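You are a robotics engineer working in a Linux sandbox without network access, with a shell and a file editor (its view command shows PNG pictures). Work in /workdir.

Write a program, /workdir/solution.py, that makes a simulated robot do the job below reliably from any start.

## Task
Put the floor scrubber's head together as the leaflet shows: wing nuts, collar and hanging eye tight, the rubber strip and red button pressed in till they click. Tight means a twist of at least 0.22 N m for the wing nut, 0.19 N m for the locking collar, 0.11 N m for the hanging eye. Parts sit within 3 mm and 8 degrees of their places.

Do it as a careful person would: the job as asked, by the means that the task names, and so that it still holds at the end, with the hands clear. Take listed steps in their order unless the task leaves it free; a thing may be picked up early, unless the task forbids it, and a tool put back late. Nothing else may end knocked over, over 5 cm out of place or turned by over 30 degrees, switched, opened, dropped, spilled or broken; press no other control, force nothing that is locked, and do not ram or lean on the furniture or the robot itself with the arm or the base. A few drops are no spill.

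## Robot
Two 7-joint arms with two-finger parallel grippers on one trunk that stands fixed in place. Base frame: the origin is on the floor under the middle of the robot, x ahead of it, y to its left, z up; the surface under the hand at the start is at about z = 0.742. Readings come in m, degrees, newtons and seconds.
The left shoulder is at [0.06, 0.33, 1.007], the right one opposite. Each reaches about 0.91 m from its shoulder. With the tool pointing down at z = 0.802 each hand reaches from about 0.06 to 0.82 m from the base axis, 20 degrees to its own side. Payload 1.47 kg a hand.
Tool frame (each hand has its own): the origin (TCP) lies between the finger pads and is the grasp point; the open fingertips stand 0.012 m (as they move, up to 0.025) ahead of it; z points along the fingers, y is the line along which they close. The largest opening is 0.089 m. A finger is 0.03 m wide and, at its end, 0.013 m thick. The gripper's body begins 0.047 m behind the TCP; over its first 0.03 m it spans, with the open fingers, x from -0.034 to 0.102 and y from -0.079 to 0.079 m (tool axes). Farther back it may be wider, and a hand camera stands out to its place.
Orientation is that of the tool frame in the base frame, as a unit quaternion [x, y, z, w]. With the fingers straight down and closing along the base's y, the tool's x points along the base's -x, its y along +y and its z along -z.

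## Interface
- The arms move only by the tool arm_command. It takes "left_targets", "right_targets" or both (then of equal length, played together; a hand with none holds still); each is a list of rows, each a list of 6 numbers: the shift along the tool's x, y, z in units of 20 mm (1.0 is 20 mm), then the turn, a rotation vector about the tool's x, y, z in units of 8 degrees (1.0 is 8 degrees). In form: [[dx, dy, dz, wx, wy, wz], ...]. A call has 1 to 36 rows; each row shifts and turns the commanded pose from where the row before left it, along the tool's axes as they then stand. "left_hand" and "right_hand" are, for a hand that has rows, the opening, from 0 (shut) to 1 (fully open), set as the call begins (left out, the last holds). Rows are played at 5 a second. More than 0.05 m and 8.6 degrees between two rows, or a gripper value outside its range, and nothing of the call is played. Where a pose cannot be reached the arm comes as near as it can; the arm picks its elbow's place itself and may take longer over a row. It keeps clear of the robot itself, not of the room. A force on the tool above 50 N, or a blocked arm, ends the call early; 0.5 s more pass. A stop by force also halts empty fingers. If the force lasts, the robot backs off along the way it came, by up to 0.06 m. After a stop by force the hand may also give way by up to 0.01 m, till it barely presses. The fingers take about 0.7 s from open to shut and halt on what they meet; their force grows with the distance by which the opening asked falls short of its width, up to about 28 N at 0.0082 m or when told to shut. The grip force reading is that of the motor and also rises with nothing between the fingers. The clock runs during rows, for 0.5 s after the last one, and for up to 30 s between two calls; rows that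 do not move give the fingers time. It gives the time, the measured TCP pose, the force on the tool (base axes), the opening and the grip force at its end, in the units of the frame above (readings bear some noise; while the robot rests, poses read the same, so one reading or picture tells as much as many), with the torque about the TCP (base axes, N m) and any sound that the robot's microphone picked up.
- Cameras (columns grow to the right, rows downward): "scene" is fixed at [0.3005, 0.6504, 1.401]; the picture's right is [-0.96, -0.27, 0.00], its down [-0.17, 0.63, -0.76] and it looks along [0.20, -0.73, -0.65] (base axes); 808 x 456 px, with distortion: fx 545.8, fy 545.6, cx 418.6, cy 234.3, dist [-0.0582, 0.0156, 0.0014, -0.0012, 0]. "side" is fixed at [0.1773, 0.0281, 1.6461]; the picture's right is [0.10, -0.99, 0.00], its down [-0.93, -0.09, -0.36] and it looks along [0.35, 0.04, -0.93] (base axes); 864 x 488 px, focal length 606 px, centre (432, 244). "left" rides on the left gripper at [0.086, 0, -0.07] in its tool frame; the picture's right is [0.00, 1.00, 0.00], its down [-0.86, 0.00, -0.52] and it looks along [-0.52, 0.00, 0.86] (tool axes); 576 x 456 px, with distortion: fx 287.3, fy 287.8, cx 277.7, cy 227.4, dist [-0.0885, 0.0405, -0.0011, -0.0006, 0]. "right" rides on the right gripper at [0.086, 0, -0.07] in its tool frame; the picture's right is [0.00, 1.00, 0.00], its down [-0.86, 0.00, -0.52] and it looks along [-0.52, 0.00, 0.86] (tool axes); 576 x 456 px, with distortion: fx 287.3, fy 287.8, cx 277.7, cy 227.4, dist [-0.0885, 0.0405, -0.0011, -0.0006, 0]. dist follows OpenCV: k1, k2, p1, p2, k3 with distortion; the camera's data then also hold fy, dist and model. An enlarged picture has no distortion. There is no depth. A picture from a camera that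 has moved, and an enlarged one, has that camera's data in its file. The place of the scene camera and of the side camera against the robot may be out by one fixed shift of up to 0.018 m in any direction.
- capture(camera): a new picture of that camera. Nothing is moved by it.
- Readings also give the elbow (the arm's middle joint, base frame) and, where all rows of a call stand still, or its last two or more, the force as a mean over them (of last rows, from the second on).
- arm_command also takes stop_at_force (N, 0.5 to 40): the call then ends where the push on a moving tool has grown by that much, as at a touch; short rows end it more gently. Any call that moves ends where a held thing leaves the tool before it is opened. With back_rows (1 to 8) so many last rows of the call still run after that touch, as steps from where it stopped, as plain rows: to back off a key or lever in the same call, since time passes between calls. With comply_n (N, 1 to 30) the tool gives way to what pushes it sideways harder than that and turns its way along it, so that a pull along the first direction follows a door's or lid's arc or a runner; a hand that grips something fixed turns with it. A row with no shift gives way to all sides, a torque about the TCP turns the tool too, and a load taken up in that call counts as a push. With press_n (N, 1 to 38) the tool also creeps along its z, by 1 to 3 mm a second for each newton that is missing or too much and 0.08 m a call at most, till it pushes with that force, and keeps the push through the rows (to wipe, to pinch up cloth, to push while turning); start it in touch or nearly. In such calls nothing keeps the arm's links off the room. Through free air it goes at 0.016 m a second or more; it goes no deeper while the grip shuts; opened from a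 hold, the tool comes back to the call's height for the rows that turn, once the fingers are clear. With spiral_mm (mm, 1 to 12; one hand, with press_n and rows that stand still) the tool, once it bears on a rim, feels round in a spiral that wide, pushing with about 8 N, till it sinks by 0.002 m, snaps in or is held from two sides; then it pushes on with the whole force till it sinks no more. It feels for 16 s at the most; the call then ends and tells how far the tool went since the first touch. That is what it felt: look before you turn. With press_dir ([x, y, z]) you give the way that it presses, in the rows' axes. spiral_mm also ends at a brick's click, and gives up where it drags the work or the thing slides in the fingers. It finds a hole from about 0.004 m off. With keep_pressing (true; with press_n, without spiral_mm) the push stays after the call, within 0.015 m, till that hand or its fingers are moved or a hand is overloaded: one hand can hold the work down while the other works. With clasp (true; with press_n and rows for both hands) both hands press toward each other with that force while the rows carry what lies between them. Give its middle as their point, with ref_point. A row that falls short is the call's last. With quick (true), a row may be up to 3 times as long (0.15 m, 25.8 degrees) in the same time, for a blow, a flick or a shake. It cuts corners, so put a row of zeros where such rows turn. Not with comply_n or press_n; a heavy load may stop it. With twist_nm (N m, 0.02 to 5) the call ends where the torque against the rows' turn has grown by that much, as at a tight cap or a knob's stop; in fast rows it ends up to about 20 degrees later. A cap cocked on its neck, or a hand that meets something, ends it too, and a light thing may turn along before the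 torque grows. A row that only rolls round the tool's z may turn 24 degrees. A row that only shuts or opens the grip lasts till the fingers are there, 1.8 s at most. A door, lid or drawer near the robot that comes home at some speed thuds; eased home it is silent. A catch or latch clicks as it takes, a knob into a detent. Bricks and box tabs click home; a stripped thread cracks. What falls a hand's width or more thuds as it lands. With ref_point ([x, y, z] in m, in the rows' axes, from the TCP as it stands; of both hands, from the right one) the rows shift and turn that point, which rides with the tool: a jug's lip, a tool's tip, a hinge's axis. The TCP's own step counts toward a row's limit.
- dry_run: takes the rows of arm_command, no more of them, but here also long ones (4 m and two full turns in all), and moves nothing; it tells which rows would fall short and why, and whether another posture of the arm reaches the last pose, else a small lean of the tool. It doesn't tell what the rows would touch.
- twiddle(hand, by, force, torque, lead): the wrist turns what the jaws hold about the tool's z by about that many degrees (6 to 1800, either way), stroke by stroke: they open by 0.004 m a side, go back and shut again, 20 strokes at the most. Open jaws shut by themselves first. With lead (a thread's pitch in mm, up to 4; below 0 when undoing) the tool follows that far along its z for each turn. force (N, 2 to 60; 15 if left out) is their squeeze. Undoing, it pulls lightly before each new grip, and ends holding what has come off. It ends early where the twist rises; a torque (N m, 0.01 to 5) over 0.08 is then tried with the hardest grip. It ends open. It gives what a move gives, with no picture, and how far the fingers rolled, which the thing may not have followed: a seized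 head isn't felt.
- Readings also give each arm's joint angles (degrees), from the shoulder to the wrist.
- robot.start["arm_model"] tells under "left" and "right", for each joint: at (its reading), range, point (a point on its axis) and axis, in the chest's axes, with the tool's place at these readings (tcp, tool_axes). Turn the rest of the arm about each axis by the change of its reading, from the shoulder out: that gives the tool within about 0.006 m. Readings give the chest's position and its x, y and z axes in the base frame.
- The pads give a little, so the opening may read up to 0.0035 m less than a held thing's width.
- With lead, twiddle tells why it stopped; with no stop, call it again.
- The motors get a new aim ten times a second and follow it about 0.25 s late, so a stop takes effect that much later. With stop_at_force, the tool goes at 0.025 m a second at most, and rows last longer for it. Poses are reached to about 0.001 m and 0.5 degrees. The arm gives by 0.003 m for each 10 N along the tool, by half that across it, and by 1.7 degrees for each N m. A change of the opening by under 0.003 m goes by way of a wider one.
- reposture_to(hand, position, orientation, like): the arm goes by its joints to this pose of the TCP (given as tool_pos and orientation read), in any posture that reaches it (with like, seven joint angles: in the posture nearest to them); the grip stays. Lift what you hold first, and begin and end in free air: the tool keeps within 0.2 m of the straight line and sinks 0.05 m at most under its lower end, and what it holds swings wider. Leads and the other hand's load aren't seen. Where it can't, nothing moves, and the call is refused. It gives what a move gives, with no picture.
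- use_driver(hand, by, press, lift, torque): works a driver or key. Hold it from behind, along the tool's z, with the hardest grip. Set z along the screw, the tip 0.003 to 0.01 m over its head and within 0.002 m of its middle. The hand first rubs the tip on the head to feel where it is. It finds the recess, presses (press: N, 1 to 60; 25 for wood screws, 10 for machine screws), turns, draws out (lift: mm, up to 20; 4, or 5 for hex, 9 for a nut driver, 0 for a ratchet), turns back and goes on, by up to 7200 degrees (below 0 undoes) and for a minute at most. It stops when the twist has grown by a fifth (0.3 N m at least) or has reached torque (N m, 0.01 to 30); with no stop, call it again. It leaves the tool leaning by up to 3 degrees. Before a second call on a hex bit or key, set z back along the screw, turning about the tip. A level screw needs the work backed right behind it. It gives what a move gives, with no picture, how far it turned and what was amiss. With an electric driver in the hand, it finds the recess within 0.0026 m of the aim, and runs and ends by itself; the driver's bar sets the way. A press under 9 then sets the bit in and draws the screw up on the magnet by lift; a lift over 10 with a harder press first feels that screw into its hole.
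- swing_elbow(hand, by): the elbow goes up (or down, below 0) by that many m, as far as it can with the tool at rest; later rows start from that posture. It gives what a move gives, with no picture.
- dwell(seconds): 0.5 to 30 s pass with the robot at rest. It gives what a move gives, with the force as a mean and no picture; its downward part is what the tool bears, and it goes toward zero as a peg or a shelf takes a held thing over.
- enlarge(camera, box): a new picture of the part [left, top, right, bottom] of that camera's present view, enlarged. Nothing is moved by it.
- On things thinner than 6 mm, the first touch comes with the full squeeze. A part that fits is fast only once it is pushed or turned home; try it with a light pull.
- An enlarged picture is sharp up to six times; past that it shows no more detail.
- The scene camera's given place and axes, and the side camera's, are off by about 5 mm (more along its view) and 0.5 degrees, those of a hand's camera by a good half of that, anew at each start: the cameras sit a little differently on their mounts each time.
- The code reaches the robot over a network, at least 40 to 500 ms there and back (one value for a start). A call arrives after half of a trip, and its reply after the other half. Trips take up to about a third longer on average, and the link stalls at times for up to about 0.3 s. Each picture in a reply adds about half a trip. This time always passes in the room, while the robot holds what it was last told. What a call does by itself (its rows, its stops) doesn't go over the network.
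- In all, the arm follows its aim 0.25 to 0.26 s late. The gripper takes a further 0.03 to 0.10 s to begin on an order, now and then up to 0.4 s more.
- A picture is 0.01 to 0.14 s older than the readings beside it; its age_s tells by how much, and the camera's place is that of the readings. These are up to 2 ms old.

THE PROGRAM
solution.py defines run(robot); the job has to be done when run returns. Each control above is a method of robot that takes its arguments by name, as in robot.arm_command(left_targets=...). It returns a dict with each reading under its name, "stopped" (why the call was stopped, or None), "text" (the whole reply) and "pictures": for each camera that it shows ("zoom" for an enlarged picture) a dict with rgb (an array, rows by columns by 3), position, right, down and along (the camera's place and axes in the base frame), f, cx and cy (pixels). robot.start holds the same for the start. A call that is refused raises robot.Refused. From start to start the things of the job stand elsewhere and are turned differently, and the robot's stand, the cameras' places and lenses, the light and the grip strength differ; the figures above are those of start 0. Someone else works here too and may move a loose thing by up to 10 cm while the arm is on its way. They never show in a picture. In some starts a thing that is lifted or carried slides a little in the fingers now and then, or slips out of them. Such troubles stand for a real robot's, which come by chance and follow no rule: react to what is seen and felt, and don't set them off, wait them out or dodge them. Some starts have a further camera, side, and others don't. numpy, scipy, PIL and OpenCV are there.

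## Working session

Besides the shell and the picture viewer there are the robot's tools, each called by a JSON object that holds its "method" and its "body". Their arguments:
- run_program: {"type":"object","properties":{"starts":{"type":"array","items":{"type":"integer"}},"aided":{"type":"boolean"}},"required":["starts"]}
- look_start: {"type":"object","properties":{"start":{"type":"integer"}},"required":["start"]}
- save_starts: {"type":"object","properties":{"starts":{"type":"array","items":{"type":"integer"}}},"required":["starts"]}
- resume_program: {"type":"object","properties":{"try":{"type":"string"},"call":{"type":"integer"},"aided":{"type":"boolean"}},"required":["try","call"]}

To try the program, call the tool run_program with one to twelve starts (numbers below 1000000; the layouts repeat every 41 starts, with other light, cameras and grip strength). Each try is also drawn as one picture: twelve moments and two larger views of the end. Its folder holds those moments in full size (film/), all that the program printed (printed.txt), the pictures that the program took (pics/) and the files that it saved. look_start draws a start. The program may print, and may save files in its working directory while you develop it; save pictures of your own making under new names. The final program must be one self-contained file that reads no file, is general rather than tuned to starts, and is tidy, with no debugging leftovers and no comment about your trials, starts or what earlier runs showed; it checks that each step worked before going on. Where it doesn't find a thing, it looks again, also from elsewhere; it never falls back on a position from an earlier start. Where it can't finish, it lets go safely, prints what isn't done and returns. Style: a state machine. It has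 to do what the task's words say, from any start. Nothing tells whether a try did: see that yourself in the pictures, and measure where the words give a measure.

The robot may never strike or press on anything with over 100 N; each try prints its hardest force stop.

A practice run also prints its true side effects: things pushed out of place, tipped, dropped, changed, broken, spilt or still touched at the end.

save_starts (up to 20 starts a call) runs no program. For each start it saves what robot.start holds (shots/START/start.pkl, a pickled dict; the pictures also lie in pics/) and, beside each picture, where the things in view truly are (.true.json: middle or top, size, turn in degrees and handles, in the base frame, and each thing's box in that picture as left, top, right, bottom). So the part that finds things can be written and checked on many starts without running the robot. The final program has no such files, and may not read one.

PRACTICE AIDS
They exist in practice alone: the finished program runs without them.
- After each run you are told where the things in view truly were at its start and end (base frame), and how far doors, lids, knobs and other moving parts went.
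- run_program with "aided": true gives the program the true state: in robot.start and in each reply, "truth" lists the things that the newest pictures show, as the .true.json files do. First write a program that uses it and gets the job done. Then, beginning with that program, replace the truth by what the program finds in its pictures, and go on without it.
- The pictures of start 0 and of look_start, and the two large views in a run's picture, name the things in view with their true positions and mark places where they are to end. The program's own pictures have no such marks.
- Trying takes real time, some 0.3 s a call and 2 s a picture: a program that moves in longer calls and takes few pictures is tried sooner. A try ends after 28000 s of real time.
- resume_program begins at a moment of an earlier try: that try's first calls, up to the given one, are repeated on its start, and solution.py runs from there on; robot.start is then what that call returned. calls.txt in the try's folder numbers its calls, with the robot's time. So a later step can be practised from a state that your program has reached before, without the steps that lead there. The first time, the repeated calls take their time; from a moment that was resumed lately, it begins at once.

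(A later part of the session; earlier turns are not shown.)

```bash
cd /workdir && cat src/p40_arm.py src/p50_parts.py
```

```text
# ---------------------------------------------------------------- arms

FULL_OPENING, LOOKING_OPENING = 0.089, 0.05
DOWNWARD = np.diag([-1.0, 1.0, -1.0])
STILL = [0.0] * 6
WRIST_BACK, WRIST_ASIDE, ARM_LENGTH = 0.247, 0.076, 0.638
SPIN_LIMIT, LEAN_LIMIT = 148, 58
HIGH_UP = 1.04
# The covariance with which the tool comes to rest about its commanded pose.
SCATTER = np.diag(np.repeat([0.45 * MM, np.radians(0.25)], 3) ** 2)
FAR_OFF = 1.3 * MM

Load = namedtuple('Load', 'shape pose width')


class Setback(Exception):
    """Something did not go as planned; `lost` tells that things may no longer be where they were seen."""

    def __init__(self, reason, lost=False):
        super().__init__(reason)
        self.lost = lost


def rows_between(start, goal, step, twist=8.0):
    """Rows of arm_command that lead straight from one frame to another."""
    distance, degrees = start.gap(goal)
    count = max(1, int(np.ceil(max(distance / step, degrees / twist) - 1e-6)))
    spin = Rotation.from_matrix(start.R.T @ goal.R).as_rotvec(degrees=True) / count / 8
    return [np.r_[start.towards(goal, i / count).R.T @ (goal.p - start.p) / count / 0.02, spin].tolist()
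            for i in range(count)]


class Arm:
    """One arm with its gripper and hand camera.

    Its `spin` is the tool's turn about its own axis, 0 with the camera on the side away from the shoulder.
    The last joint cannot pass a spin of 180 degrees. Rows start from the commanded pose, which no reading gives
    exactly: `aim` is the estimate of it and `doubt` that estimate's covariance.
    """

    def __init__(self, robot, side, readings):
        self.robot, self.side, self.readings = robot, side, readings
        self.sign = 1 if side == 'left' else -1
        chest = Pose(readings['chest position'], np.transpose(readings['chest axes']))
        self.shoulder = chest(readings['arm_model'][side]['point'][0])
        self.aim, self.doubt = self.pose, SCATTER
        self.lens = readings['pictures'][side]
        axes = np.transpose([self.lens['right'], self.lens['down'], self.lens['along']])
        self.parking = self.frame(np.array([0.56, self.sign * 0.52, HIGH_UP]), 0)
        self.mount = self.pose.inv @ Pose(self.lens['position'], Rotation.from_matrix(axes).as_matrix())
        self.wood = np.array([0.14, 0.19])
        self.load, self.unreached = None, []
        self.clicked = self.squeezing = False

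    def read(self, name):
        return np.array(self.readings[f'{self.side}_{name}'], float)

    @property
    def pose(self):
        return Pose(self.read('tool_pos'), Rotation.from_quat(self.read('orientation')).as_matrix())

    @property
    def width(self):
        return float(self.read('gripper_width'))

    @property
    def drift(self):
        """How far the upper arm has twisted out of its best posture, in degrees."""
        return abs(self.read('joint angles')[2])

    # ---- what the arm can reach

    def outward(self, point):
        return unit((point - self.shoulder) * [1, 1, 0])

    def leaning(self, point, degrees):
        """The tool's axis when it leans outward, which lengthens the reach."""
        return unit(self.outward(point) * np.tan(np.radians(degrees)) - Z)

    def frame(self, point, spin, axis=-Z):
        return Pose(point, swing(-Z, axis) @ turn(Z, heading(point - self.shoulder) + spin + 180) @ DOWNWARD)

    def spin(self, tool):
        return wrap(heading(swing(tool.axis, -Z) @ tool.R[:, 0]) - heading(tool.p - self.shoulder))

    def wrist(self, tool):
        """The way from the shoulder to the wrist."""
        return tool.p - WRIST_BACK * tool.axis - WRIST_ASIDE * swing(-Z, tool.axis) @ self.outward(tool.p) - self.shoulder

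    def strain(self, tool, lift=0.0, slack=0.0):
        """How awkward the frame is for the arm, also when lifted; infinite if it is out of reach."""
        if -tool.axis[2] < np.cos(np.radians(LEAN_LIMIT + slack * 1500)):
            return np.inf
        wrist, spin = self.wrist(tool), abs(self.spin(tool))
        stretch = max(np.linalg.norm(wrist), np.linalg.norm(wrist + lift * Z))
        if stretch > ARM_LENGTH + slack or spin > SPIN_LIMIT + slack * 1500:
            return np.inf
        misses = sum(np.all(np.less(tool.gap(frame), (0.05, 25))) for frame in self.unreached)
        return 3 * (1 + tool.axis[2]) + max(0, spin - 100) / 25 + max(0, stretch - 0.6) * 60 + 5 * misses

    def drawn_in(self, tool):
        """The frame, shifted towards the shoulder until the arm is long enough for it."""
        while np.linalg.norm(self.wrist(tool)) > ARM_LENGTH:
            tool = tool.shifted(-0.005 * self.outward(tool.p))
        return tool

    def route(self, *goals):
        """Frames that lead through the goals without winding the last joint up."""
        start, frames = self.aim, []
        joint = self.sign * self.read('joint angles')[6]
        first = joint + wrap(self.spin(start) - joint)
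        for goal in goals:
            last = self.spin(goal)
            count = int(max(abs(last - first), angle(start.axis, goal.axis)) // 45) + 1
            frames += [self.frame(start.p + (goal.p - start.p) * s, first + (last - first) * s,
                                  unit(start.axis + (goal.axis - start.axis) * s))
                       for s in np.arange(1, count) / count] + [goal]
            start, first = goal, last
        return frames

    def can_follow(self, *goals):
        frames = self.route(*goals)
        rows = [row for a, b in zip((self.aim, *frames), frames) for row in rows_between(a, b, 1.0, 90)]
        return 'fall short' not in self.robot.dry_run(**{f'{self.side}_targets': rows})['text']

    # ---- moving

    def call(self, control, **arguments):
        reply = getattr(self.robot, control)(**arguments)
        self.readings.update(reply)
        sounds = ''.join(line for line in reply['text'].split('\n') if 'heard' in line)
        self.clicked |= 'snap' in sounds or 'click' in sounds
        return reply

    def play(self, rows, opening=None, **options):
        """Plays rows, in as many calls as it takes; gives the reason why they were stopped, or None."""
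        if opening is not None:
            options[f'{self.side}_hand'] = float(np.clip(opening / FULL_OPENING, 0, 1))
            self.squeezing = opening == 0
        for first in range(0, len(rows), 36):
            some = rows[first:first + 36]
            reply = self.call('arm_command', **{f'{self.side}_targets': some}, **options)
            if reply['stopped'] or 'out of reach' in reply['text']:
                self.aim, self.doubt = self.pose, SCATTER
                return reply['stopped']
            self.track(some)
        return None

    def track(self, rows):
        """Carries the aim along the rows, and corrects it by the reading if the hand has come to rest freely."""
        start, lever = self.aim, np.eye(6)
        for row in rows:
            self.aim = self.aim @ Pose().nudged(np.multiply(row, np.repeat([0.02, np.radians(8)], 3)))
        lever[:3, 3:] = np.cross(self.aim.p - start.p, np.eye(3))
        self.doubt = lever @ self.doubt @ lever.T + 0.2 * SCATTER
        bound = self.squeezing and not self.load and self.width > 1.5 * MM
        if rows[-1] is STILL and len(rows) > 1 and not bound and np.linalg.norm(self.read('ft_force')) < 3:
            miss = self.aim.step_to(self.pose)
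            self.doubt = self.doubt + np.outer(miss, miss) * (np.linalg.norm(miss[:3]) > FAR_OFF)
            gain = self.doubt @ np.linalg.inv(self.doubt + SCATTER)
            self.aim, self.doubt = self.aim.nudged(gain @ miss), self.doubt - gain @ self.doubt

    def move(self, *goals, step=0.035, twist=8.0, rest=1, opening=None, **options):
        """Goes straight through the given frames of the tool, by at most `step` m and `twist` degrees a row."""
        rows = [row for a, b in zip((self.aim, *goals), goals) for row in rows_between(a, b, step, twist)]
        return self.play(rows + [STILL] * rest, opening, **options)

    def go(self, *goals, **options):
        """Moves through free air."""
        allowed = 5 * MM + 0.015 * self.aim.gap(goals[-1])[0]
        for way in (goals, goals[-1:]):
            stopped = self.move(*way, **options)
            self.mind_load()
            if stopped:
                raise Setback(f'the {self.side} hand was {stopped}', lost=True)
            distance, degrees = self.pose.gap(goals[-1])
            if distance < allowed and degrees < 4:
                return
            if distance > 0.03:
                break
        self.unreached.append(goals[-1])
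        raise Setback(f'the {self.side} hand fell short')

    def straighten(self, tool):
        """Goes by the joints to a frame high up, with the elbow over the line from the shoulder to the hand."""
        like = [-self.sign * heading(tool.p - self.shoulder), 10, 0, 100, 0, 70, self.sign * self.spin(tool)]
        try:
            self.call('reposture_to', hand=self.side, position=tool.p.tolist(),
                      orientation=Rotation.from_matrix(tool.R).as_quat().tolist(), like=np.round(like, 1).tolist())
        except self.robot.Refused:
            self.call('swing_elbow', hand=self.side, by=0.2)
        self.aim, self.doubt = self.pose, SCATTER

    def feel(self, goal, force, step=1 * MM):
        """Goes slowly until it touches something; tells whether it did."""
        stopped = self.move(goal, step=step, stop_at_force=force)
        if not stopped and self.pose.gap(goal)[0] > FAR_OFF:
            stopped = self.move(goal, step=step, stop_at_force=force)
        self.mind_load()
        return bool(stopped)

    def mind_load(self):
        if self.load and self.width < 1.5 * MM:
            self.load = None
            raise Setback('the part slipped out of the fingers', lost=True)
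        if self.load and abs(self.width - self.load.width) > 4 * MM:
            self.load = self.load._replace(width=self.width)
            raise Setback('the part turned between the fingers', lost=True)

    def grip(self, opening):
        self.play([STILL], opening)
        return self.width

    def roll(self, degrees, pitch, rate, **options):
        """Rolls about the tool's axis, advancing by `pitch` for each full turn."""
        count = max(1, int(np.ceil(abs(degrees) / rate)))
        row = [0, 0, pitch * degrees / 360 / count / 0.02, 0, 0, degrees / count / 8]
        return self.play([row] * count + [STILL], **options)

    def turn_back(self, lift, goal, opening):
        """Opens, rises to one frame, rolls half a turn back and comes down to the other."""
        rows = (rows_between(self.aim, lift, 0.01) + [STILL] + [[0, 0, 0, 0, 0, -22.5 / 8]] * 8
                + rows_between(lift.spun(-180), goal, 0.01) + [STILL])
        if self.play(rows, opening) or self.pose.gap(goal)[0] > 4 * MM:
            raise Setback('the hand could not turn back')

    def twist(self, readings):
        """The mean torque with which the work resists a clockwise turn."""
        moments = [self.read('moment')]
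        for _ in range(readings - 1):
            self.play([STILL])
            moments.append(self.read('moment'))
        return float(np.mean(moments, axis=0)[2])

    def dots(self, opening=None):
        """Points all over the hand and its load, in the tool's frame."""
        hand = hand_dots(round(self.width if opening is None or self.load else opening, 3))
        return np.r_[hand, self.load.pose(self.load.shape.dots)] if self.load else hand

    # ---- looking

    def enlarge(self, ray, share):
        """That share of the hand camera's picture, around a direction given as x / z and y / z."""
        size = np.array(self.lens['rgb'].shape[1::-1])
        half = size / 2 * np.clip(share, 1 / 6, 1)
        bend = 1 + self.lens['dist'][0] * min(ray @ ray, 2) + self.lens['dist'][1] * min(ray @ ray, 2) ** 2
        middle = np.clip(ray * bend * self.lens['f'] + [self.lens['cx'], self.lens['cy']], half, size - half)
        box = np.r_[middle - half, middle + half].round(2).tolist()
        return self.call('enlarge', camera=self.side, box=box)['pictures']['zoom']

    def view(self, picture):
        view = View(picture, self.pose, self.mount, self.wood)
        view.blind = [(FINGER, view.tool @ finger) for finger in fingers(self.width)]
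        return view

    def look(self, point, size):
        """An enlarged view that shows `size` m around a point."""
        q = (self.pose @ self.mount).inv(point)
        depth = max(q[2], 0.03)
        return self.view(self.enlarge(q[:2] / depth, size * self.lens['f'] / depth / len(self.lens['rgb'])))

    def look_over(self, shape, pose, margin):
        """As many enlarged views along a shape as show all of it well."""
        count = int(shape.radius / 0.05) + 1
        return [self.look(pose(shape.centre + shape.radius * ((2 * k + 1) / count - 1) * X), 2 * shape.radius / count + margin)
                for k in range(count)]

    def scan(self, points, zoom):
        """One view of all the points, pieced together from enlarged pictures and evened out in brightness."""
        q = (self.pose @ self.mount).inv(points)
        rays = q[:, :2] / np.maximum(q[:, 2:], 0.03)
        rays = rays[np.all((rays > [-0.98, -0.8]) & (rays < [1.04, 0.35]), axis=1)]
        tile = 0.97 * np.array(self.lens['rgb'].shape[1::-1]) / self.lens['f'] / zoom
        counts = np.maximum(np.round(np.ptp(rays, axis=0) / tile + 0.3), 1)
        low = np.maximum((rays.min(0) + rays.max(0) - counts * tile) / 2, [-1.0, -0.82])
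        places = np.floor((rays - low) / tile)
        f = zoom * self.lens['f']
        whole = np.zeros((*np.round(counts * tile * f).astype(int)[::-1], 3), np.float32)
        for place in np.unique(places[np.all((places >= 0) & (places < counts), axis=1)], axis=0):
            part = self.enlarge(low + (place + 0.5) * tile, 1 / zoom)
            k = f / part['f']
            onto = np.c_[k * np.eye(2), -k * (np.array([part['cx'], part['cy']]) - 0.5) - low * f - 0.5]
            piece, cover = (cv2.warpAffine(image.astype(np.float32), onto, whole.shape[1::-1])
                            for image in (part['rgb'], np.ones(part['rgb'].shape[:2])))
            shared = (cover > 0.999) & whole.any(2)
            gain = whole[shared].sum(0) / piece[shared].sum(0) if shared.sum() > 300 else 1
            whole[cover > 0.999] = piece[cover > 0.999] * gain
        return self.view({'rgb': whole.clip(0, 255).astype(np.uint8), 'f': f, 'cx': -low[0] * f, 'cy': -low[1] * f})


# ---------------------------------------------------------------- the leaflet's parts (mm)

# A way of pinching a part: the point between the pads, the tool's axes, the width there,
# how far behind the fingertips and towards the camera the point best lies, how poor a choice it is,
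# and how far from the pads' middle the point may lie.
Pinch = namedtuple('Pinch', 'point axes width depth across cost reach', defaults=(0, 0, 12.5))
# A thread's pitch, the twist that is aimed at (N m), and how the part is turned: the fingertips' height on it,
# its width there, and the opening with which the fingers can turn back around it.
Thread = namedtuple('Thread', 'pitch twist tips width opening')

ANY_TURN, HALF_TURNS = range(0, 360, 15), (0, 180)
ACROSS, ALONG, END_TO_END = DOWNWARD, turn(Z, 90) @ DOWNWARD, turn(X, 90)


class Grasp:
    """The tool's frame on a part, leaning about the line along which the fingers close (above 0, camera up)."""

    def __init__(self, pinch, lean, across, depth):
        self.point, self.width = np.array(pinch.point) * MM, pinch.width * MM
        self.opening = self.width + 7 * MM
        R = pinch.axes @ turn(Y, lean)
        self.tool = Pose(self.point - R @ [across * MM, 0, fingertip(self.width) - depth * MM], R)
        self.cost = (pinch.cost + max(lean / 10, -lean / 7) + ((across - pinch.across) / 6) ** 2
                     + 4 * (1 - depth / pinch.depth))

    def closes_freely(self, shape):
        """Whether the pads meet nothing of the shape before they are shut to this width."""
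        q = self.tool.inv(shape.points)
        between = q[(np.abs(q[:, 0]) < 16.5 * MM) & (q[:, 2] < fingertip(self.width) + 1 * MM)]
        return np.abs(between[:, 1]).max(initial=0) < self.width / 2 + 0.7 * MM


def grasps(pinches, leans=(0, 8, 16, 24, 33, 42, 50, 57)):
    """All grasps that the pinches allow, best first."""
    return sorted((Grasp(pinch, lean, across, depth) for pinch in pinches for lean in {*leans, *np.negative(leans)}
                   for across in (0, 5, -5, 9, -9, 12.5, -12.5) if abs(across) <= pinch.reach
                   for depth in {pinch.depth, min(pinch.depth, 5), 2.5}),
                  key=lambda grasp: grasp.cost)


def grasps_from_above(part):
    """Grasps with the fingers pointing about straight down, by those pinches that close level as the part lies."""
    down, pinches = -part.lying.R[2], {}
    for pinch, yaw, side in itertools.product(part.pinches, part.alike, (1, -1)):
        point, closing = turn(Z, yaw) @ pinch.point, side * turn(Z, yaw) @ pinch.axes[:, 1]
        if abs(closing @ down) < 0.25:
            along = unit(down - (down @ closing) * closing)
            axes = np.transpose([np.cross(closing, along), closing, along])
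            pinches[tuple(np.r_[point, closing].round(2))] = pinch._replace(point=point, axes=axes, depth=5, across=0)
    return [grasp for grasp in grasps(pinches.values(), (0, 16, 33)) if grasp.closes_freely(part.shape)]


class Part:
    """A part with its place on the block, and how far it has got.

    `heights` are those of its foot over the block's top: where it meets its seat, where it is safely in,
    where it comes to rest, and where it is home. `lying` is its pose while it is loose, and `seated`
    its pose on the block once it is in. It is `engaged` once turning or pressing has begun, and `fast` when that is over.
    `spares` are pinches that only serve to move it to a better place.
    """

    def __init__(self, kind, place, heights, pinches, alike=ANY_TURN, seatings=ANY_TURN, spares=(), base=None,
                 thread=None, pressed_at=()):
        self.kind, self.shape, self.name = kind, kind.shape, kind.name
        self.place, self.base = Pose(np.r_[place, 0] * MM), base
        self.entry, self.enough, self.rest, self.home = np.array(heights) * MM
        self.alike, self.seatings = alike, seatings
        self.thread, self.pressed_at = thread, [np.array(point) * MM for point in pressed_at]
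        self.grasps, self.pinches = grasps(pinches), [*pinches, *spares]
        self.lying = self.seated = None
        self.engaged = self.clicked = self.fast = self.done = False

    @property
    def seat(self):
        """The frame under its axis on the block's top, in the block's frame."""
        if self.base:
            return Pose(self.base.seated.p * [1, 1, 0], turn(Z, heading(self.base.seated.R[:, 0])))
        return self.place


def leaflet():
    """The parts in the order of the leaflet."""
    plate = Part(PLATE_KIND, (0, -7), (20.1, 6, 0, 0),
                 [Pinch((0, 0, 32), turn(Z, yaw) @ ACROSS, 31, 12) for yaw in range(0, 180, 30)], HALF_TURNS, HALF_TURNS)
    nuts = [Part(NUT_KIND, stud, (20.1, 16.5, 12, 5),
                 [Pinch((0, 0, 14), ALONG, 33.8, 8), Pinch((0, 0, 17.5), ALONG, 33.4, 3, cost=6),
                  Pinch((0, 0, 15.5), ACROSS, 2.8, 4.5, 5, 4), Pinch((0, 0, 17), ACROSS, 2.8, 3.5, 5, 6)], HALF_TURNS,
                 spares=[Pinch((0, 0, 9.75), END_TO_END, 19.5, 5, reach=0)], thread=Thread(1.0, 0.33, 5, 11.8, 40))
            for stud in STUDS]
    collet = Part(COLLET_KIND, (0, -7), (44, 39, 35.5, 32), [Pinch((0, 0, 12), ACROSS, 30.4, 3)],
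                  spares=[Pinch((0, 0, 10.35), END_TO_END, 20.7, 5, cost=3)], base=plate)
    collar = Part(COLLAR_KIND, (0, -7), (53, 47, 44, 35),
                  [Pinch((0, 0, 11), ACROSS, 39.5, 7), Pinch((0, 0, 17), ACROSS, 39.5, 4, cost=3)],
                  spares=[Pinch((0, 0, 11), END_TO_END, 22, 5)], base=plate, thread=Thread(3.0, 0.275, 6, 39.5, 48))
    eye = Part(EYE_KIND, EYE_HOLE, (0, -3.3, -5, -9),
               [Pinch(EYE_RING, ALONG, 25.5, 6.5), Pinch(EYE_RING, ACROSS, 4.6, 6.5, 9, 6)], HALF_TURNS,
               spares=[Pinch((0, 0, 3.5), ALONG, 4.2, 5, cost=-2)]
               + [Pinch(EYE_RING, turn(Y, aside) @ ALONG, 25.5, 5, cost=abs(aside) / 20) for aside in (-45, -22, 22, 45)],
               thread=Thread(1.5, 0.16, 17, 4.6, 34))
    button = Part(BUTTON_KIND, BUTTON_HOLE, (0, -5.3, -7.3, -8),
                  [Pinch((0, 0, 13), ACROSS, 17.8, 3.5), Pinch((0, 0, 15.3), ACROSS, 17.8, 2.5, cost=6)],
                  spares=[Pinch((0, 0, 9), END_TO_END, 18, 5, cost=3)], pressed_at=[(0, 0, 18)])
    strip = Part(STRIP_KIND, (0, SLOT_Y), (0, -3, -10, -10),
                 [Pinch((-x, 0, z), turn(Z, yaw) @ ACROSS, 6, 4.5, cost=abs(x - 36) / 4 + (z - 20.5) / 2 + yaw / 90)
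                  for x in (36, 43) for z in (20.5, 23.5) for yaw in (0, 180)], HALF_TURNS, HALF_TURNS,
                 pressed_at=[(36, 0, 32), (-36, 0, 32)])
    return [plate, *nuts, collet, collar, eye, button, strip]


# The strip goes in tipped by these angles; its leading corner is that far down when its foot meets the slot's rim.
STRIP_PITCH, STRIP_ROLL, STRIP_TOUCH = 6, 10, -1.0


def strip_by_corner(side, along, aside, height, pitch, roll):
    """The strip over its slot, tipped so that one corner leads; that corner's place is given from its own end place."""
    corner = np.array([-100, side * 2.9, 0])
    return (Pose((corner + [along, side * aside, height]) * MM, turn(Y, -pitch) @ turn(X, -side * roll))
            @ Pose(-corner * MM))


# ---------------------------------------------------------------- where things are

class Room:
    """The boxes that a hand has to keep clear of."""

    def __init__(self, boxes):
        self.axes = np.float32(np.hstack([frame.R for frame, _, _ in boxes]))
        self.origins = np.float32(np.concatenate([frame.p @ frame.R for frame, _, _ in boxes]))
        self.rounding = np.float32([rounding for _, _, rounding in boxes])[:, None]
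        self.cores = np.float32([half - [rounding, rounding, 0] for _, half, rounding in boxes])[..., None]

    def gaps(self, points):
        """The distance of the nearest point from each box."""
        q = np.abs(self.axes.T @ np.float32(points).T - self.origins[:, None]).reshape(len(self.cores), 3, -1)
        q = np.maximum(q - self.cores, 0) ** 2
        return np.sqrt((np.maximum(np.sqrt(q[:, 0] + q[:, 1]) - self.rounding, 0) ** 2 + q[:, 2]).min(1))

    def crowding(self, points):
        """A cost for passing close by things; infinite for a touch."""
        gaps = self.gaps(points)
        return np.inf if gaps.min() < 0.4 * MM else float(6 * (np.maximum(1 - gaps / (7 * MM), 0) ** 2).sum())


class World:
    """What has been seen of the board, the block and the parts."""

    def __init__(self, arms):
        self.arms, self.parts = arms, leaflet()
        self.board = self.block = None

    def seat(self, part):
        return self.block @ part.seat

    def assembly(self, without=None):
        """The parts on the block, as (shape, pose) pairs."""
        return [(part.shape, self.block @ part.seated) for part in self.parts if part.seated and part is not without]

    def loose(self, without=None):
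        return [(part.shape, part.lying) for part in self.parts if part.lying and part is not without]

    def solids(self, without=None):
        """All that can hide something."""
        held = [(arm.load.shape, arm.pose @ arm.load.pose) for arm in self.arms if arm.load]
        return [(BLOCK, self.block)] + self.assembly(without) + self.loose(without) + held

    def assembly_boxes(self, without=None):
        return [piece for shape, pose in self.assembly(without) for piece in moved(shape.boxes, pose)]

    def boxes(self, without=None, block=True):
        """The ground first, then all that stands on it; the block with its parts may be left out."""
        boxes = moved(GROUND, self.board, -1.5 * MM) + moved(HOLDERS, self.board, 1 * MM)
        boxes += moved(LEAFLETS + OTHER_JOBS, self.board, 4 * MM)
        boxes += [piece for shape, pose in self.loose(without) for piece in moved(shape.boxes, pose, 1.2 * MM)]
        return boxes + moved(BLOCK.boxes, self.block) + self.assembly_boxes(without) if block else boxes

    def room(self, arm, without=None):
        """The room for one arm, with the other hand in it."""
        other = self.arms[arm is self.arms[0]]
        return Room(self.boxes(without) + moved(hand_boxes(other.width), other.pose, 3 * MM))
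```

```bash
cd /workdir && cat src/p55_sight.py src/p60_plan.py
```

```text
# ---------------------------------------------------------------- telling where things are from the views

def best(found):
    return max(found, key=lambda pair: pair[0])


def best_fit(kind, starts, views, leeway, others=()):
    """Of the fits from these first guesses the one that the views bear out best, as (merit, pose).

    A poor fit may have caught on an edge beside the right one, and is tried again from a little way off.
    """
    def rated(start, spreads):
        pose = fit(kind.shape, start, views, leeway, spreads, others)
        return merit(kind, pose, views, others), pose

    quality, pose = best(rated(start, COARSE + FINE) for start in starts)
    sideways = [Pose(y * MM * Y).spun(yaw) for y in (-2, 0, 2) for yaw in (-1, 0, 1)]
    for steps in ([Pose(x * MM * X) for x in (-3, -1.5, 1.5, 3)], sideways):
        if quality < 0.5:
            retried = best(rated(pose @ step, FINE[1:]) for step in steps)
            quality, pose = retried if retried[0] > quality + 0.05 else (quality, pose)
    return quality, pose


def levelled(pose, level):
    return Pose([*pose.p[:2], level], turn(Z, heading(pose.R[:, 0])))


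def find_level(kind, guess, views, reach, degrees, others=(), spot=(0, 0, 0)):
    """A thing that stays level and is within some reach and turn of a guess, as (merit, pose).

    The fit may tip and sink a little. It is then set level again so that a spot on it stays on its line of sight.
    """
    middle = guess(kind.shape.centre)
    starts = search(kind, kind.around(guess, degrees), views, middle - reach, middle + reach, others, 2)
    quality, pose = best_fit(kind, [guess] + starts, views, LEVEL, others)
    level, sight = levelled(pose, guess.p[2]), pose(spot) - views[0].camera.p
    miss = pose(spot) - level(spot)
    return quality, level.shifted(miss - sight * miss[2] / sight[2])


def settle(kind, start, views, others):
    """A loose part, fitted in all ways and then laid exactly as it can rest, if it is that nearly; as (merit, pose)."""
    shape = kind.shape
    pose = fit(shape, start, views, UPRIGHT, (1.5, 1.0), others)
    pose = fit(shape, pose, views, FREE, (1.5,) + FINE, others)
    tilt = angle(pose.axis, Z)
    up = min((turn(X, side * way)[2] for way, _ in kind.ways for side in (1, -1)), key=lambda v: angle(v, pose.R[2]))
    if kind.round and 20 < tilt < 160:
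        up = unit(pose.R[2] * [1, 1, 0])
        way = np.radians(min((way for way, _ in kind.ways), key=lambda way: abs(way - tilt)))
        up = up * np.sin(way) + Z * np.cos(way)
    found = [pose]
    if angle(up, pose.R[2]) < 9:
        rested = pose.turned(swing(pose.R @ up, Z), pose(shape.centre))
        found.insert(0, fit(shape, rested, views, UPRIGHT, FINE[1:], others))
    merits = [merit(kind, pose, views, others) for pose in found]
    k = int(merits[-1] > 1.08 * merits[0])
    return merits[k], found[k]


def tipped_over(kind, pose, views, others, trust=1.0):
    """The best fit from a pose tipped to all sides, as (merit, pose)."""
    starts = [pose.turned(turn(pose.R @ turn(Z, yaw)[0], 18), pose(kind.shape.centre)) for yaw in range(0, 360, 60)]
    quality, pose = best(settle(kind, start, views, others) for start in starts)
    return trust * quality, pose


def find_part(kind, guess, views, others):
    """A loose part at or near a guess, however it lies, as (merit, pose)."""
    middle, foot = guess(kind.shape.centre), guess(kind.shape.corners)[:, 2].min()
    stances = kind.stances(foot if foot > BOARD_LEVEL + 0.02 else BOARD_LEVEL)
    starts = [guess] + search(kind, stances, views, middle - 0.02, middle + 0.02, others, 4)
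    quality, pose = best(settle(kind, start, views, others) for start in starts)
    if kind is EYE_KIND and angle(pose.axis, Z) > 45:
        turned = [pose.turned(turn(Z, yaw), pose(EYE_RING * MM)) for yaw in range(10, 360, 10)]
        turned.sort(key=lambda start: -agreement(EYE, start, views, others, 1 * MM) * colouring(kind, start, views, others))
        quality, pose = best([(quality, pose)] + [settle(kind, start, views, others) for start in turned[:3]])
    if kind is STRIP_KIND and angle(pose.axis, Z) < 2 and abs(pose.p[2] - BOARD_LEVEL) < 3 * MM:
        return quality, fit(STRIP, levelled(pose, BOARD_LEVEL), views, (1, 1, 0, 0, 0, 0.5), FINE[1:], others)
    return (quality, pose) if quality > 0.55 else best([(quality, pose), tipped_over(kind, pose, views, others)])


def candidates(world, kind, views, on_block):
    """Where parts of a kind may lie, on the bench or also on the block, as (merit, pose) pairs."""
    others = [(BLOCK, world.block)] + world.assembly()
    if kind is STRIP_KIND:
        in_clips = find_level(kind, world.board @ CLIPS, views, 0.012, 2, others)
        if in_clips[0] > 0.12:
            return [in_clips]
    starts = search(kind, kind.stances(BOARD_LEVEL), views, world.board((-0.12, -0.36, 0)),
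                    world.board((0.105, 0.385, 0)), others, 14)
    starts += [part.lying for part in world.parts if part.kind is kind and part.lying]
    if on_block:
        corners = world.block(BLOCK.corners)
        starts += search(kind, kind.stances(BLOCK_LEVEL + 2 * MM), views, corners.min(0), corners.max(0), (), 6)
    found = []
    for start in starts:
        showing = [view for view in views if view.sees(start(kind.shape.skin), others).mean() > 0.3]
        if showing:
            found.append(settle(kind, start, showing, others))
    return found


def doubts(doubted, kind, pose):
    """How often a thing of this kind was sought in vain at that pose."""
    return sum(k is kind and np.linalg.norm(pose(kind.shape.centre) - place) < 0.018 for k, place in doubted)


def sort_out(world, views, doubted, dropped=None):
    """Gives each part that is still loose its likeliest place; two things cannot be in the same place."""
    wanted = [part for part in world.parts if not part.seated]
    found = []
    for kind in dict.fromkeys(part.kind for part in wanted):
        for quality, pose in candidates(world, kind, views, kind is dropped):
            if quality > 0.1:
                found.append((quality * 0.6 ** doubts(doubted, kind, pose), kind, pose))
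    for part in wanted:
        part.lying = None
    for _, kind, pose in sorted(found, key=lambda item: -item[0]):
        vacant = [part for part in wanted if part.kind is kind and not part.lying]
        taken = Room(world.boxes()[len(GROUND):])
        if vacant and np.mean([taken.gaps([point]).min() == 0 for point in pose(kind.shape.skin)]) < 0.3:
            vacant[0].lying = pose
    nuts = [part for part in wanted if part.kind is NUT_KIND and part.lying]
    for part, pose in zip(nuts, sorted((part.lying for part in nuts), key=lambda pose: world.block.inv(pose.p)[0])):
        part.lying = pose


def find_in_hand(kind, pose, pinched, views, others):
    """A held part at or near a pose, as (merit, pose); `pinched` is the tool's frame moved to the point between the pads.

    The part may have slid along the pads (x, z), swung towards one of them (about x), pitched between them (about y)
    or spun (about z). The camera looks along the strip, and so cannot tell how low that hangs.
    """
    shape = kind.shape
    spin = {PLATE: 8, NUT: 5}.get(shape, 1.5)
    across, _, along = pose.axis @ pinched.R
    frame = pinched @ Pose(R=turn(Y, np.degrees(np.arctan2(across, along))))

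    def rated(step, leeway, spreads=FINE):
        start = frame @ Pose().nudged(np.r_[np.multiply(step[:3], MM), np.radians(step[3:])]) @ frame.inv @ pose
        found = fit(shape, start, views, leeway, spreads, others, frame)
        return agreement(shape, found, views, others), found

    if shape is STRIP:
        return rated(STILL, (1, 0.3, 0, 0.5, 0, spin))
    snug = rated(STILL, (0.3, 0.3, 0.3, 2, 3, spin))
    shifted = [rated((0, 0, 0, swung, 0, 0), (0.5, 0.3, 0.5, 3, 4, spin)) for swung in (-14, -9, -4.5, 4.5, 9, 14)]
    if best([snug] + shifted)[0] < 0.5 or np.linalg.norm(snug[1](pose.inv(frame.p)) - frame.p) > 0.7 * MM:
        steps = [(x, 0, z, 0, 0, 0) for x in (-3, 0, 3) for z in (-7, -3, 0, 3)]
        steps += [(0, 0, 0, 0, y, 0) for y in (-24, -12, -5, 5, 12, 24)] + [(0, 0, 0, 0, 0, z * spin) for z in (-2, 2)]
        shifted += [rated(step, (1.5, 0.4, 2, 2, 8, spin), (2.0,) + FINE[:-1]) for step in steps]
    if best([snug] + shifted)[0] < 0.35:
        steps = [(0, 0, z, x, y, 0) for z in (-6, 0, 6) for x in (-12, 0, 12) for y in (-15, 0, 15)]
        shifted += [rated(step, (3, 1, 3, 8, 8, spin), (2.0,) + FINE[:-1]) for step in steps]
    return best(shifted) if best(shifted)[0] > max(snug[0] + 0.025, 0.3) else snug


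def find_seated(world, part, views):
    """A part in its seat, as (merit, pose on the block)."""
    heights = np.linspace(part.home, part.enough, int((part.enough - part.home) / (4 * MM)) + 2)
    yaws = (0,) if part.kind.round or part.seatings is HALF_TURNS else range(0, 180, 20)
    guesses = [world.block @ Pose(part.seat.p + height * Z, part.seated.R).spun(yaw) for height in heights for yaw in yaws]
    others, spin = world.solids(part), 15 if len(yaws) > 1 else 1
    rough = [fit(part.shape, guess, views, (0.3, 0.3, 3, 0, 0, spin), (2.0, 1.0), others) for guess in guesses]
    pose = max(rough, key=lambda pose: agreement(part.shape, pose, views, others, 0.4 * MM))
    pose = fit(part.shape, pose, views, (0.7, 0.7, 2, 2, 2, spin), FINE, others)
    quality = merit(part.kind, pose, views, others)
    if quality < 0.4 and not part.engaged and part.shape is not STRIP:
        quality, pose = best([(quality, pose), tipped_over(part.kind, pose, views, others, 0.8)])
    return quality, world.block.inv @ pose


# ---------------------------------------------------------------- choosing how to do things

HOVER, BACKSTROKE_LIFT = 0.035, 0.006
NUDGE, NUDGE_GAP = 0.025, 0.005

# `start` is the turn of the part about its axis under which the grasp holds, and an outward tilt of the hand.
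Carry = namedtuple('Carry', 'cost arm grasp start goal')
# A part's end pose, poses through which it passes, and the side on which it leads into a seat (None if it is no seat).
Goal = namedtuple('Goal', 'pose passes side')
Screwing = namedtuple('Screwing', 'cost worker holder hold opening axis last_spin')


def lifted(tool, height):
    """The tool raised along its pads, so that the fingers slide off what lies between them."""
    closing = tool.R[:, 1]
    return tool.shifted(height * unit(Z - closing[2] * closing))


def easiest(arm, room, grasp, choices):
    """Of (cost, label, frames of the tool) the one with the least strain and crowding, as (cost, label)."""
    costs = [cost + max(arm.strain(tool, HOVER) + 8 * abs(tool.R[2, 1]) for tool in tools) for cost, _, tools in choices]
    least, dots = (np.inf, None), hand_dots(round(grasp.width, 3), round(grasp.opening, 3))
    for k in np.argsort(costs):
        _, label, tools = choices[k]
        if costs[k] >= least[0] - 0.2:
            break
        least = min(least, (costs[k] + max(room.crowding(tool(dots)) for tool in tools), label), key=lambda b: b[0])
    return least


def seat_goals(part):
    """The ways in which the part can go into its seat, in the block's frame."""
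    seats = [part.seat.spun(yaw) for yaw in part.seatings]
    deep = Pose((part.enough - 1 * MM) * Z)
    if part.shape is STRIP:
        return [Goal(seat, [seat @ deep, seat @ strip_by_corner(side, 4, 0, -1, STRIP_PITCH, STRIP_ROLL)], side)
                for seat in seats for side in (1, -1)]
    return [Goal(seat, [seat @ deep], 0) for seat in seats]


def picking_frame(arm, lying, grasp, start):
    """The tool's frame for a grasp. On a part that lies a little rolled on its side, the fingers close level and lower."""
    yaw, tilt = start
    pose = lying.spun(yaw)
    tool, point = pose @ grasp.tool, pose(grasp.point)
    closing = tool.R[:, 1]
    if abs(pose.axis[2]) < 0.5 and abs(closing[2]) < 0.27:
        tool = tool.turned(swing(closing, unit(closing * [1, 1, 0])), point).shifted(-0.2 * grasp.width * abs(closing[2]) * Z)
    return tool.turned(swing(-Z, arm.leaning(point, tilt)), point) if tilt else tool


def carries(world, lying, part, choice, turns, goals, frame, placings):
    """Ways of taking a part that lies so to one of the goals in a frame, with a choice of grasps; easiest first.

    `placings` keeps what has been worked out about these goals.
    """
    room, ready = Room(world.boxes(without=part)), []
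    starts = list(itertools.product(turns, (0, 4) if turns is HALF_TURNS else (0,)))
    for grasp, arm in itertools.product(choice, world.arms):
        while ready and ready[0][0] + ready[0][-1].grasp.cost < 2 * grasp.cost + 2:
            yield heapq.heappop(ready)[-1]
        if placings.get((arm, grasp), (0,))[0] == np.inf:
            continue
        picking, start = easiest(arm, room, grasp, [(start[1] / 2, start, [picking_frame(arm, lying, grasp, start)])
                                                    for start in starts])
        if picking == np.inf:
            continue
        if (arm, grasp) not in placings:
            placings[arm, grasp] = easiest(arm, room, grasp, [(0, goal, [frame @ pose @ grasp.tool for pose in goal.passes])
                                                              for goal in goals])
        placing, goal = placings[arm, grasp]
        cost = grasp.cost + picking + placing
        if cost < np.inf:
            heapq.heappush(ready, (cost, id(grasp), arm.side, Carry(cost, arm, grasp, start, goal)))
    while ready:
        yield heapq.heappop(ready)[-1]


def carries_to_seat(world, part, lying=None, placings=None):
    return carries(world, lying or part.lying, part, part.grasps, part.alike, seat_goals(part), world.block,
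                   {} if placings is None else placings)


def stopovers(world, part):
    """Poses on free patches of the board in which the part could be set down, the most upright first."""
    room = Room(world.boxes(without=part)[len(GROUND):])
    spots = [world.board((x, y, 0)) for x in (-0.075, -0.055, -0.035, 0.0) for y in np.arange(-0.2, 0.21, 0.02)]
    freedom = [min(room.gaps([spot + 5 * MM * Z]).min() - part.shape.radius, 0.03) - 0.03 * abs(spot[1]) - 0.1 * spot[0]
               for spot in spots]
    chosen = []
    for k in np.argsort(freedom)[::-1]:
        if len(chosen) < 3 and all(np.linalg.norm(spots[k] - spot) > 0.05 for spot in chosen):
            chosen.append(spots[k])
    now = angle(part.lying.axis, Z)
    tilts = [way for way, _ in part.kind.ways if way < now + 25 and (way or now < 45 or part.shape is not EYE)]
    poses = [resting(part.shape, turn(Z, yaw) @ turn(X, tilt), BOARD_LEVEL).shifted(spot * [1, 1, 0])
             for tilt in tilts for spot in chosen for yaw in (-90, -45, -135)[:1 if part.kind.round and not tilt else 3]]
    return [pose for pose in poses if room.gaps(pose(part.shape.dots)).min() > 4 * MM]


def detours(world, part):
    """Ways of taking the part to a stopover: to those from which it can reach its seat first, then to any other."""
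    from_above, onward, others = grasps_from_above(part), {}, []

    def ways_to(pose):
        drop = 4 * MM * (angle(pose.axis, Z) > 45)
        goals = [Goal(pose.spun(yaw), [pose.spun(yaw).shifted(drop * Z)], None) for yaw in part.alike]
        ways = [carry for choice, turns in ((part.grasps, part.alike), (from_above, [0]))
                for carry in itertools.islice(carries(world, part.lying, part, choice, turns, goals, Pose(), {}), 2)]
        return sorted(ways, key=lambda carry: carry.cost)

    for pose in stopovers(world, part):
        if next(carries_to_seat(world, part, pose, onward), None):
            yield from ways_to(pose)
        else:
            others.append(pose)
    for pose in others:
        yield from ways_to(pose)


def nudges(world, part):
    """Ways of sliding a loose part inward to more room with shut fingers: (cost, arm, start, shift), easiest first."""
    boxes, hand = world.boxes(without=part), hand_dots(0.0)
    room, things, itself = Room(boxes), Room(boxes[len(GROUND):]), Room(moved(part.shape.boxes, part.lying, NUDGE_GAP))
    middle, dots = part.lying(part.shape.centre), part.lying(part.shape.corners)
    foot, options = dots[:, 2].min(), []
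    for yaw, level in itertools.product(range(0, 360, 20), (TABLE_LEVEL, BOARD_LEVEL) if foot < BOARD_LEVEL + 0.02 else ()):
        way = turn(Z, yaw)[:, 0]
        before, after = (np.abs(world.board.inv(middle + share * NUDGE * way)[:2]) for share in (0, 1))
        ends = [np.maximum(dots + share * NUDGE * way, [-1, -1, level]) for share in (0.6, 1)]
        if np.any(after > np.maximum(before + 3 * MM, [0.085, 0.2])) or room.gaps(np.concatenate(ends)).min() == 0:
            continue
        cramped = max(0.02 - things.gaps(ends[1]).min(), 0) / (3 * MM) + max(level - foot, 0) / MM + 30 * after[1]
        for arm, quarter, lean in itertools.product(world.arms, range(0, 360, 90), (0, 10)):
            start = Pose(middle, swing(-Z, arm.leaning(middle, lean)) @ turn(Z, yaw + quarter) @ DOWNWARD)
            start = start.shifted((level + 1.2 * MM - start(hand)[:, 2].min()) * Z)
            cost = cramped + arm.strain(start, HOVER) + lean / 3
            if cost < np.inf:
                start = start.shifted(-way * (part.shape.radius + 0.04))
                while itself.gaps(start(hand) + 2 * MM * way).min() > 0 and (middle - start.p) @ way > 0:
                    start = start.shifted(2 * MM * way)
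                shift = (NUDGE + NUDGE_GAP) * way
                cost += max(room.crowding(start(hand) + share * shift) for share in (0, 0.5, 1))
                options.append((cost + arm.strain(start.shifted(shift), HOVER), arm, start, shift))
    return sorted((option for option in options if option[0] < np.inf), key=lambda option: option[0])


def elbow_room(world, part):
    """A place for the block a little further from the part, and the cost of taking the part to its seat then."""
    away = -np.sign(world.block.inv(part.lying(part.shape.centre))[1]) * world.block.R[:, 1]
    trial = copy.copy(world)
    trial.block = world.block.shifted(0.02 * away)
    dots = trial.block(BLOCK.dots[BLOCK.dots[:, 2] < 0])
    if Room(world.boxes(block=False)[len(GROUND):]).gaps(dots).min() < 4 * MM:
        return None, np.inf
    carry = next(carries_to_seat(trial, part), None)
    return trial.block, carry.cost if carry else np.inf


def holds(world, arm):
    """How the arm can steady the block by the end on its own side: (cost, frame on the block, opening), easiest first."""
    end = Pose().spun(0 if arm.sign * world.block.R[1, 0] > 0 else 180)
    room, options = Room(world.boxes(block=False) + world.assembly_boxes()), []
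    for x, z, lean, opening in itertools.product((122, 130, 112), (-2, 5, 11), (50, 57, 40), (0.072, 0.066)):
        hold = end @ Pose((x * MM, 0, z * MM), turn(Y, lean) @ DOWNWARD)
        tool = world.block @ hold
        cost = arm.strain(tool, HOVER) + abs(x - 122) / 10 + (z + 2) / 5 + abs(lean - 50) / 10 + (opening < 0.07)
        options.append((cost + room.crowding(tool(hand_dots(opening))), hold, opening))
    return sorted((option for option in options if option[0] < np.inf), key=lambda option: option[0])


def turning_frame(arm, part, foot, spin, axis):
    """The tool with its fingertips on the axis of a threaded part whose foot is at that point."""
    return arm.frame(foot + part.thread.tips * MM * Z - fingertip(part.thread.width * MM) * axis, spin, axis)


def screwings(world, part):
    """Ways of turning a part by half turns with one hand while the other steadies the block, easiest first."""
    foot, opened = world.seat(part)(part.home * Z), hand_dots(part.thread.opening * MM)
    dots = np.r_[hand_dots(part.thread.width * MM), opened - BACKSTROKE_LIFT * Z]
    spins, options = np.arange(-145, 146, 10), []
    for worker, holder in (world.arms, world.arms[::-1]):
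        for holding, hold, opening in holds(world, holder)[:4]:
            if np.linalg.norm(hold.p - part.seat.p) < 0.1:
                continue
            room = Room(world.boxes(without=part) + moved(hand_boxes(0.058), world.block @ hold, 5 * MM))
            for lean in (0, 3, 6, 9, 12):
                axis = worker.leaning(foot, lean)
                tools = [turning_frame(worker, part, foot, spin, axis) for spin in spins]
                costs = [worker.strain(tool, HOVER) for tool in tools]
                costs = [cost + room.crowding(tool(dots)) if cost < np.inf else cost for cost, tool in zip(costs, tools)]
                strokes = sliding_window_view(costs, 19).max(1) + [room.crowding(tool(opened)) for tool in tools[18:]]
                options.append(Screwing(holding + strokes.min() + lean / 2, worker, holder, hold, opening, axis,
                                        spins[strokes.argmin()]))
    return sorted((option for option in options if option.cost < np.inf), key=lambda option: option.cost)


def pressings(world, part, point):
    """Frames in which shut fingers can press on a point of a seated part, easiest first."""
    spot, options = (world.block @ part.seated)(point), []
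    room = Room(world.boxes(without=part))
    for arm, spin, lean in itertools.product(world.arms, range(-135, 136, 15), (0, 8, 16, 24)):
        axis = arm.leaning(spot, lean)
        tool = arm.frame(spot - fingertip(0) * axis, spin, axis)
        cost = arm.strain(tool, HOVER) + lean / 4 + 3 * np.linalg.norm(spot - arm.aim.p)
        if cost < np.inf:
            options.append((cost + room.crowding(tool(hand_dots(0.0)) - 2 * MM * Z), arm, tool))
    return sorted((option for option in options if option[0] < np.inf), key=lambda option: option[0])


def viewpoint(world, arms, points, without=None, seen=(), distance=0.07, spins=range(-135, 136, 15)):
    """The arm and frame from which the points show best, from another side than from the places in `seen`."""
    middle, options = points.mean(0), []
    for arm, spin, lean, further in itertools.product(arms, spins, (0, 15, 30), (0, 0.03, 0.06)):
        R = arm.frame(middle, spin, arm.leaning(middle, lean)).R
        tool = Pose(middle - R @ [0.012, 0, distance + further], R)
        sight = tool(arm.mount.p) - middle
        cost = (arm.strain(tool) + lean / 15 + further / 0.02 + max(0, angle(sight, Z) - 38) / 6
                + abs(spin - arm.spin(arm.aim)) / 120 + 3 * np.linalg.norm(tool.p - arm.aim.p)
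                + sum(max(0, 42 - angle(sight, eye - middle)) / 4 for eye in seen))
        options.append((cost, arm, tool))
    room, solids, least = Room(world.boxes()), world.solids(without), (np.inf, None, None)
    for cost, arm, tool in sorted(options, key=lambda option: option[0]):
        if cost >= least[0]:
            break
        if room.gaps(tool(arm.dots(LOOKING_OPENING))).min() > 15 * MM:
            eye = tool(arm.mount.p)
            hidden = np.any([shape.hides(pose.inv(eye), pose.inv(points)) for shape, pose in solids], axis=0)
            least = min(least, (cost + 12 * hidden.mean(), arm, tool), key=lambda option: option[0])
    if least[0] == np.inf:
        raise Setback('no hand can get a close view', lost=True)
    return least[1:]


def clear_way(world, arm, goal, opening=None, without=None):
    """Frames that lead up, across and down to the goal, as low as keeps the hand clear of everything."""
    if not world.board:
        return arm.route(goal)
    room, dots = world.room(arm, without), np.r_[arm.dots(), arm.dots(opening)]
    needed = min(15 * MM, *(0.7 * room.gaps(end(dots)).min() for end in (arm.aim, goal)))
    far = np.linalg.norm((goal.p - arm.aim.p)[:2]) > 0.03

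    def rise(end, level):
        height = max(level - end.p[2], 0)
        return [arm.drawn_in(end.shifted(h * Z)) for h in np.linspace(0, height, int(height / HOVER) + 2)[1:]]

    for gap in (needed, min(needed, 6 * MM), min(needed, 2.5 * MM)):
        for level in np.arange(0.85 if far else 0.8, 1.15, 0.02):
            frames = arm.route(*rise(arm.aim, level), *rise(goal, level)[::-1], goal)
            steps = (a.towards(b, share) for a, b in zip((arm.aim, *frames), frames)
                     for share in np.linspace(0, 1, len(rows_between(a, b, 0.015)) + 1)[1:])
            if all(room.gaps(tool(dots)).min() >= gap for tool in steps):
                return frames
    raise Setback(f'the {arm.side} hand has no clear way', lost=True)
```

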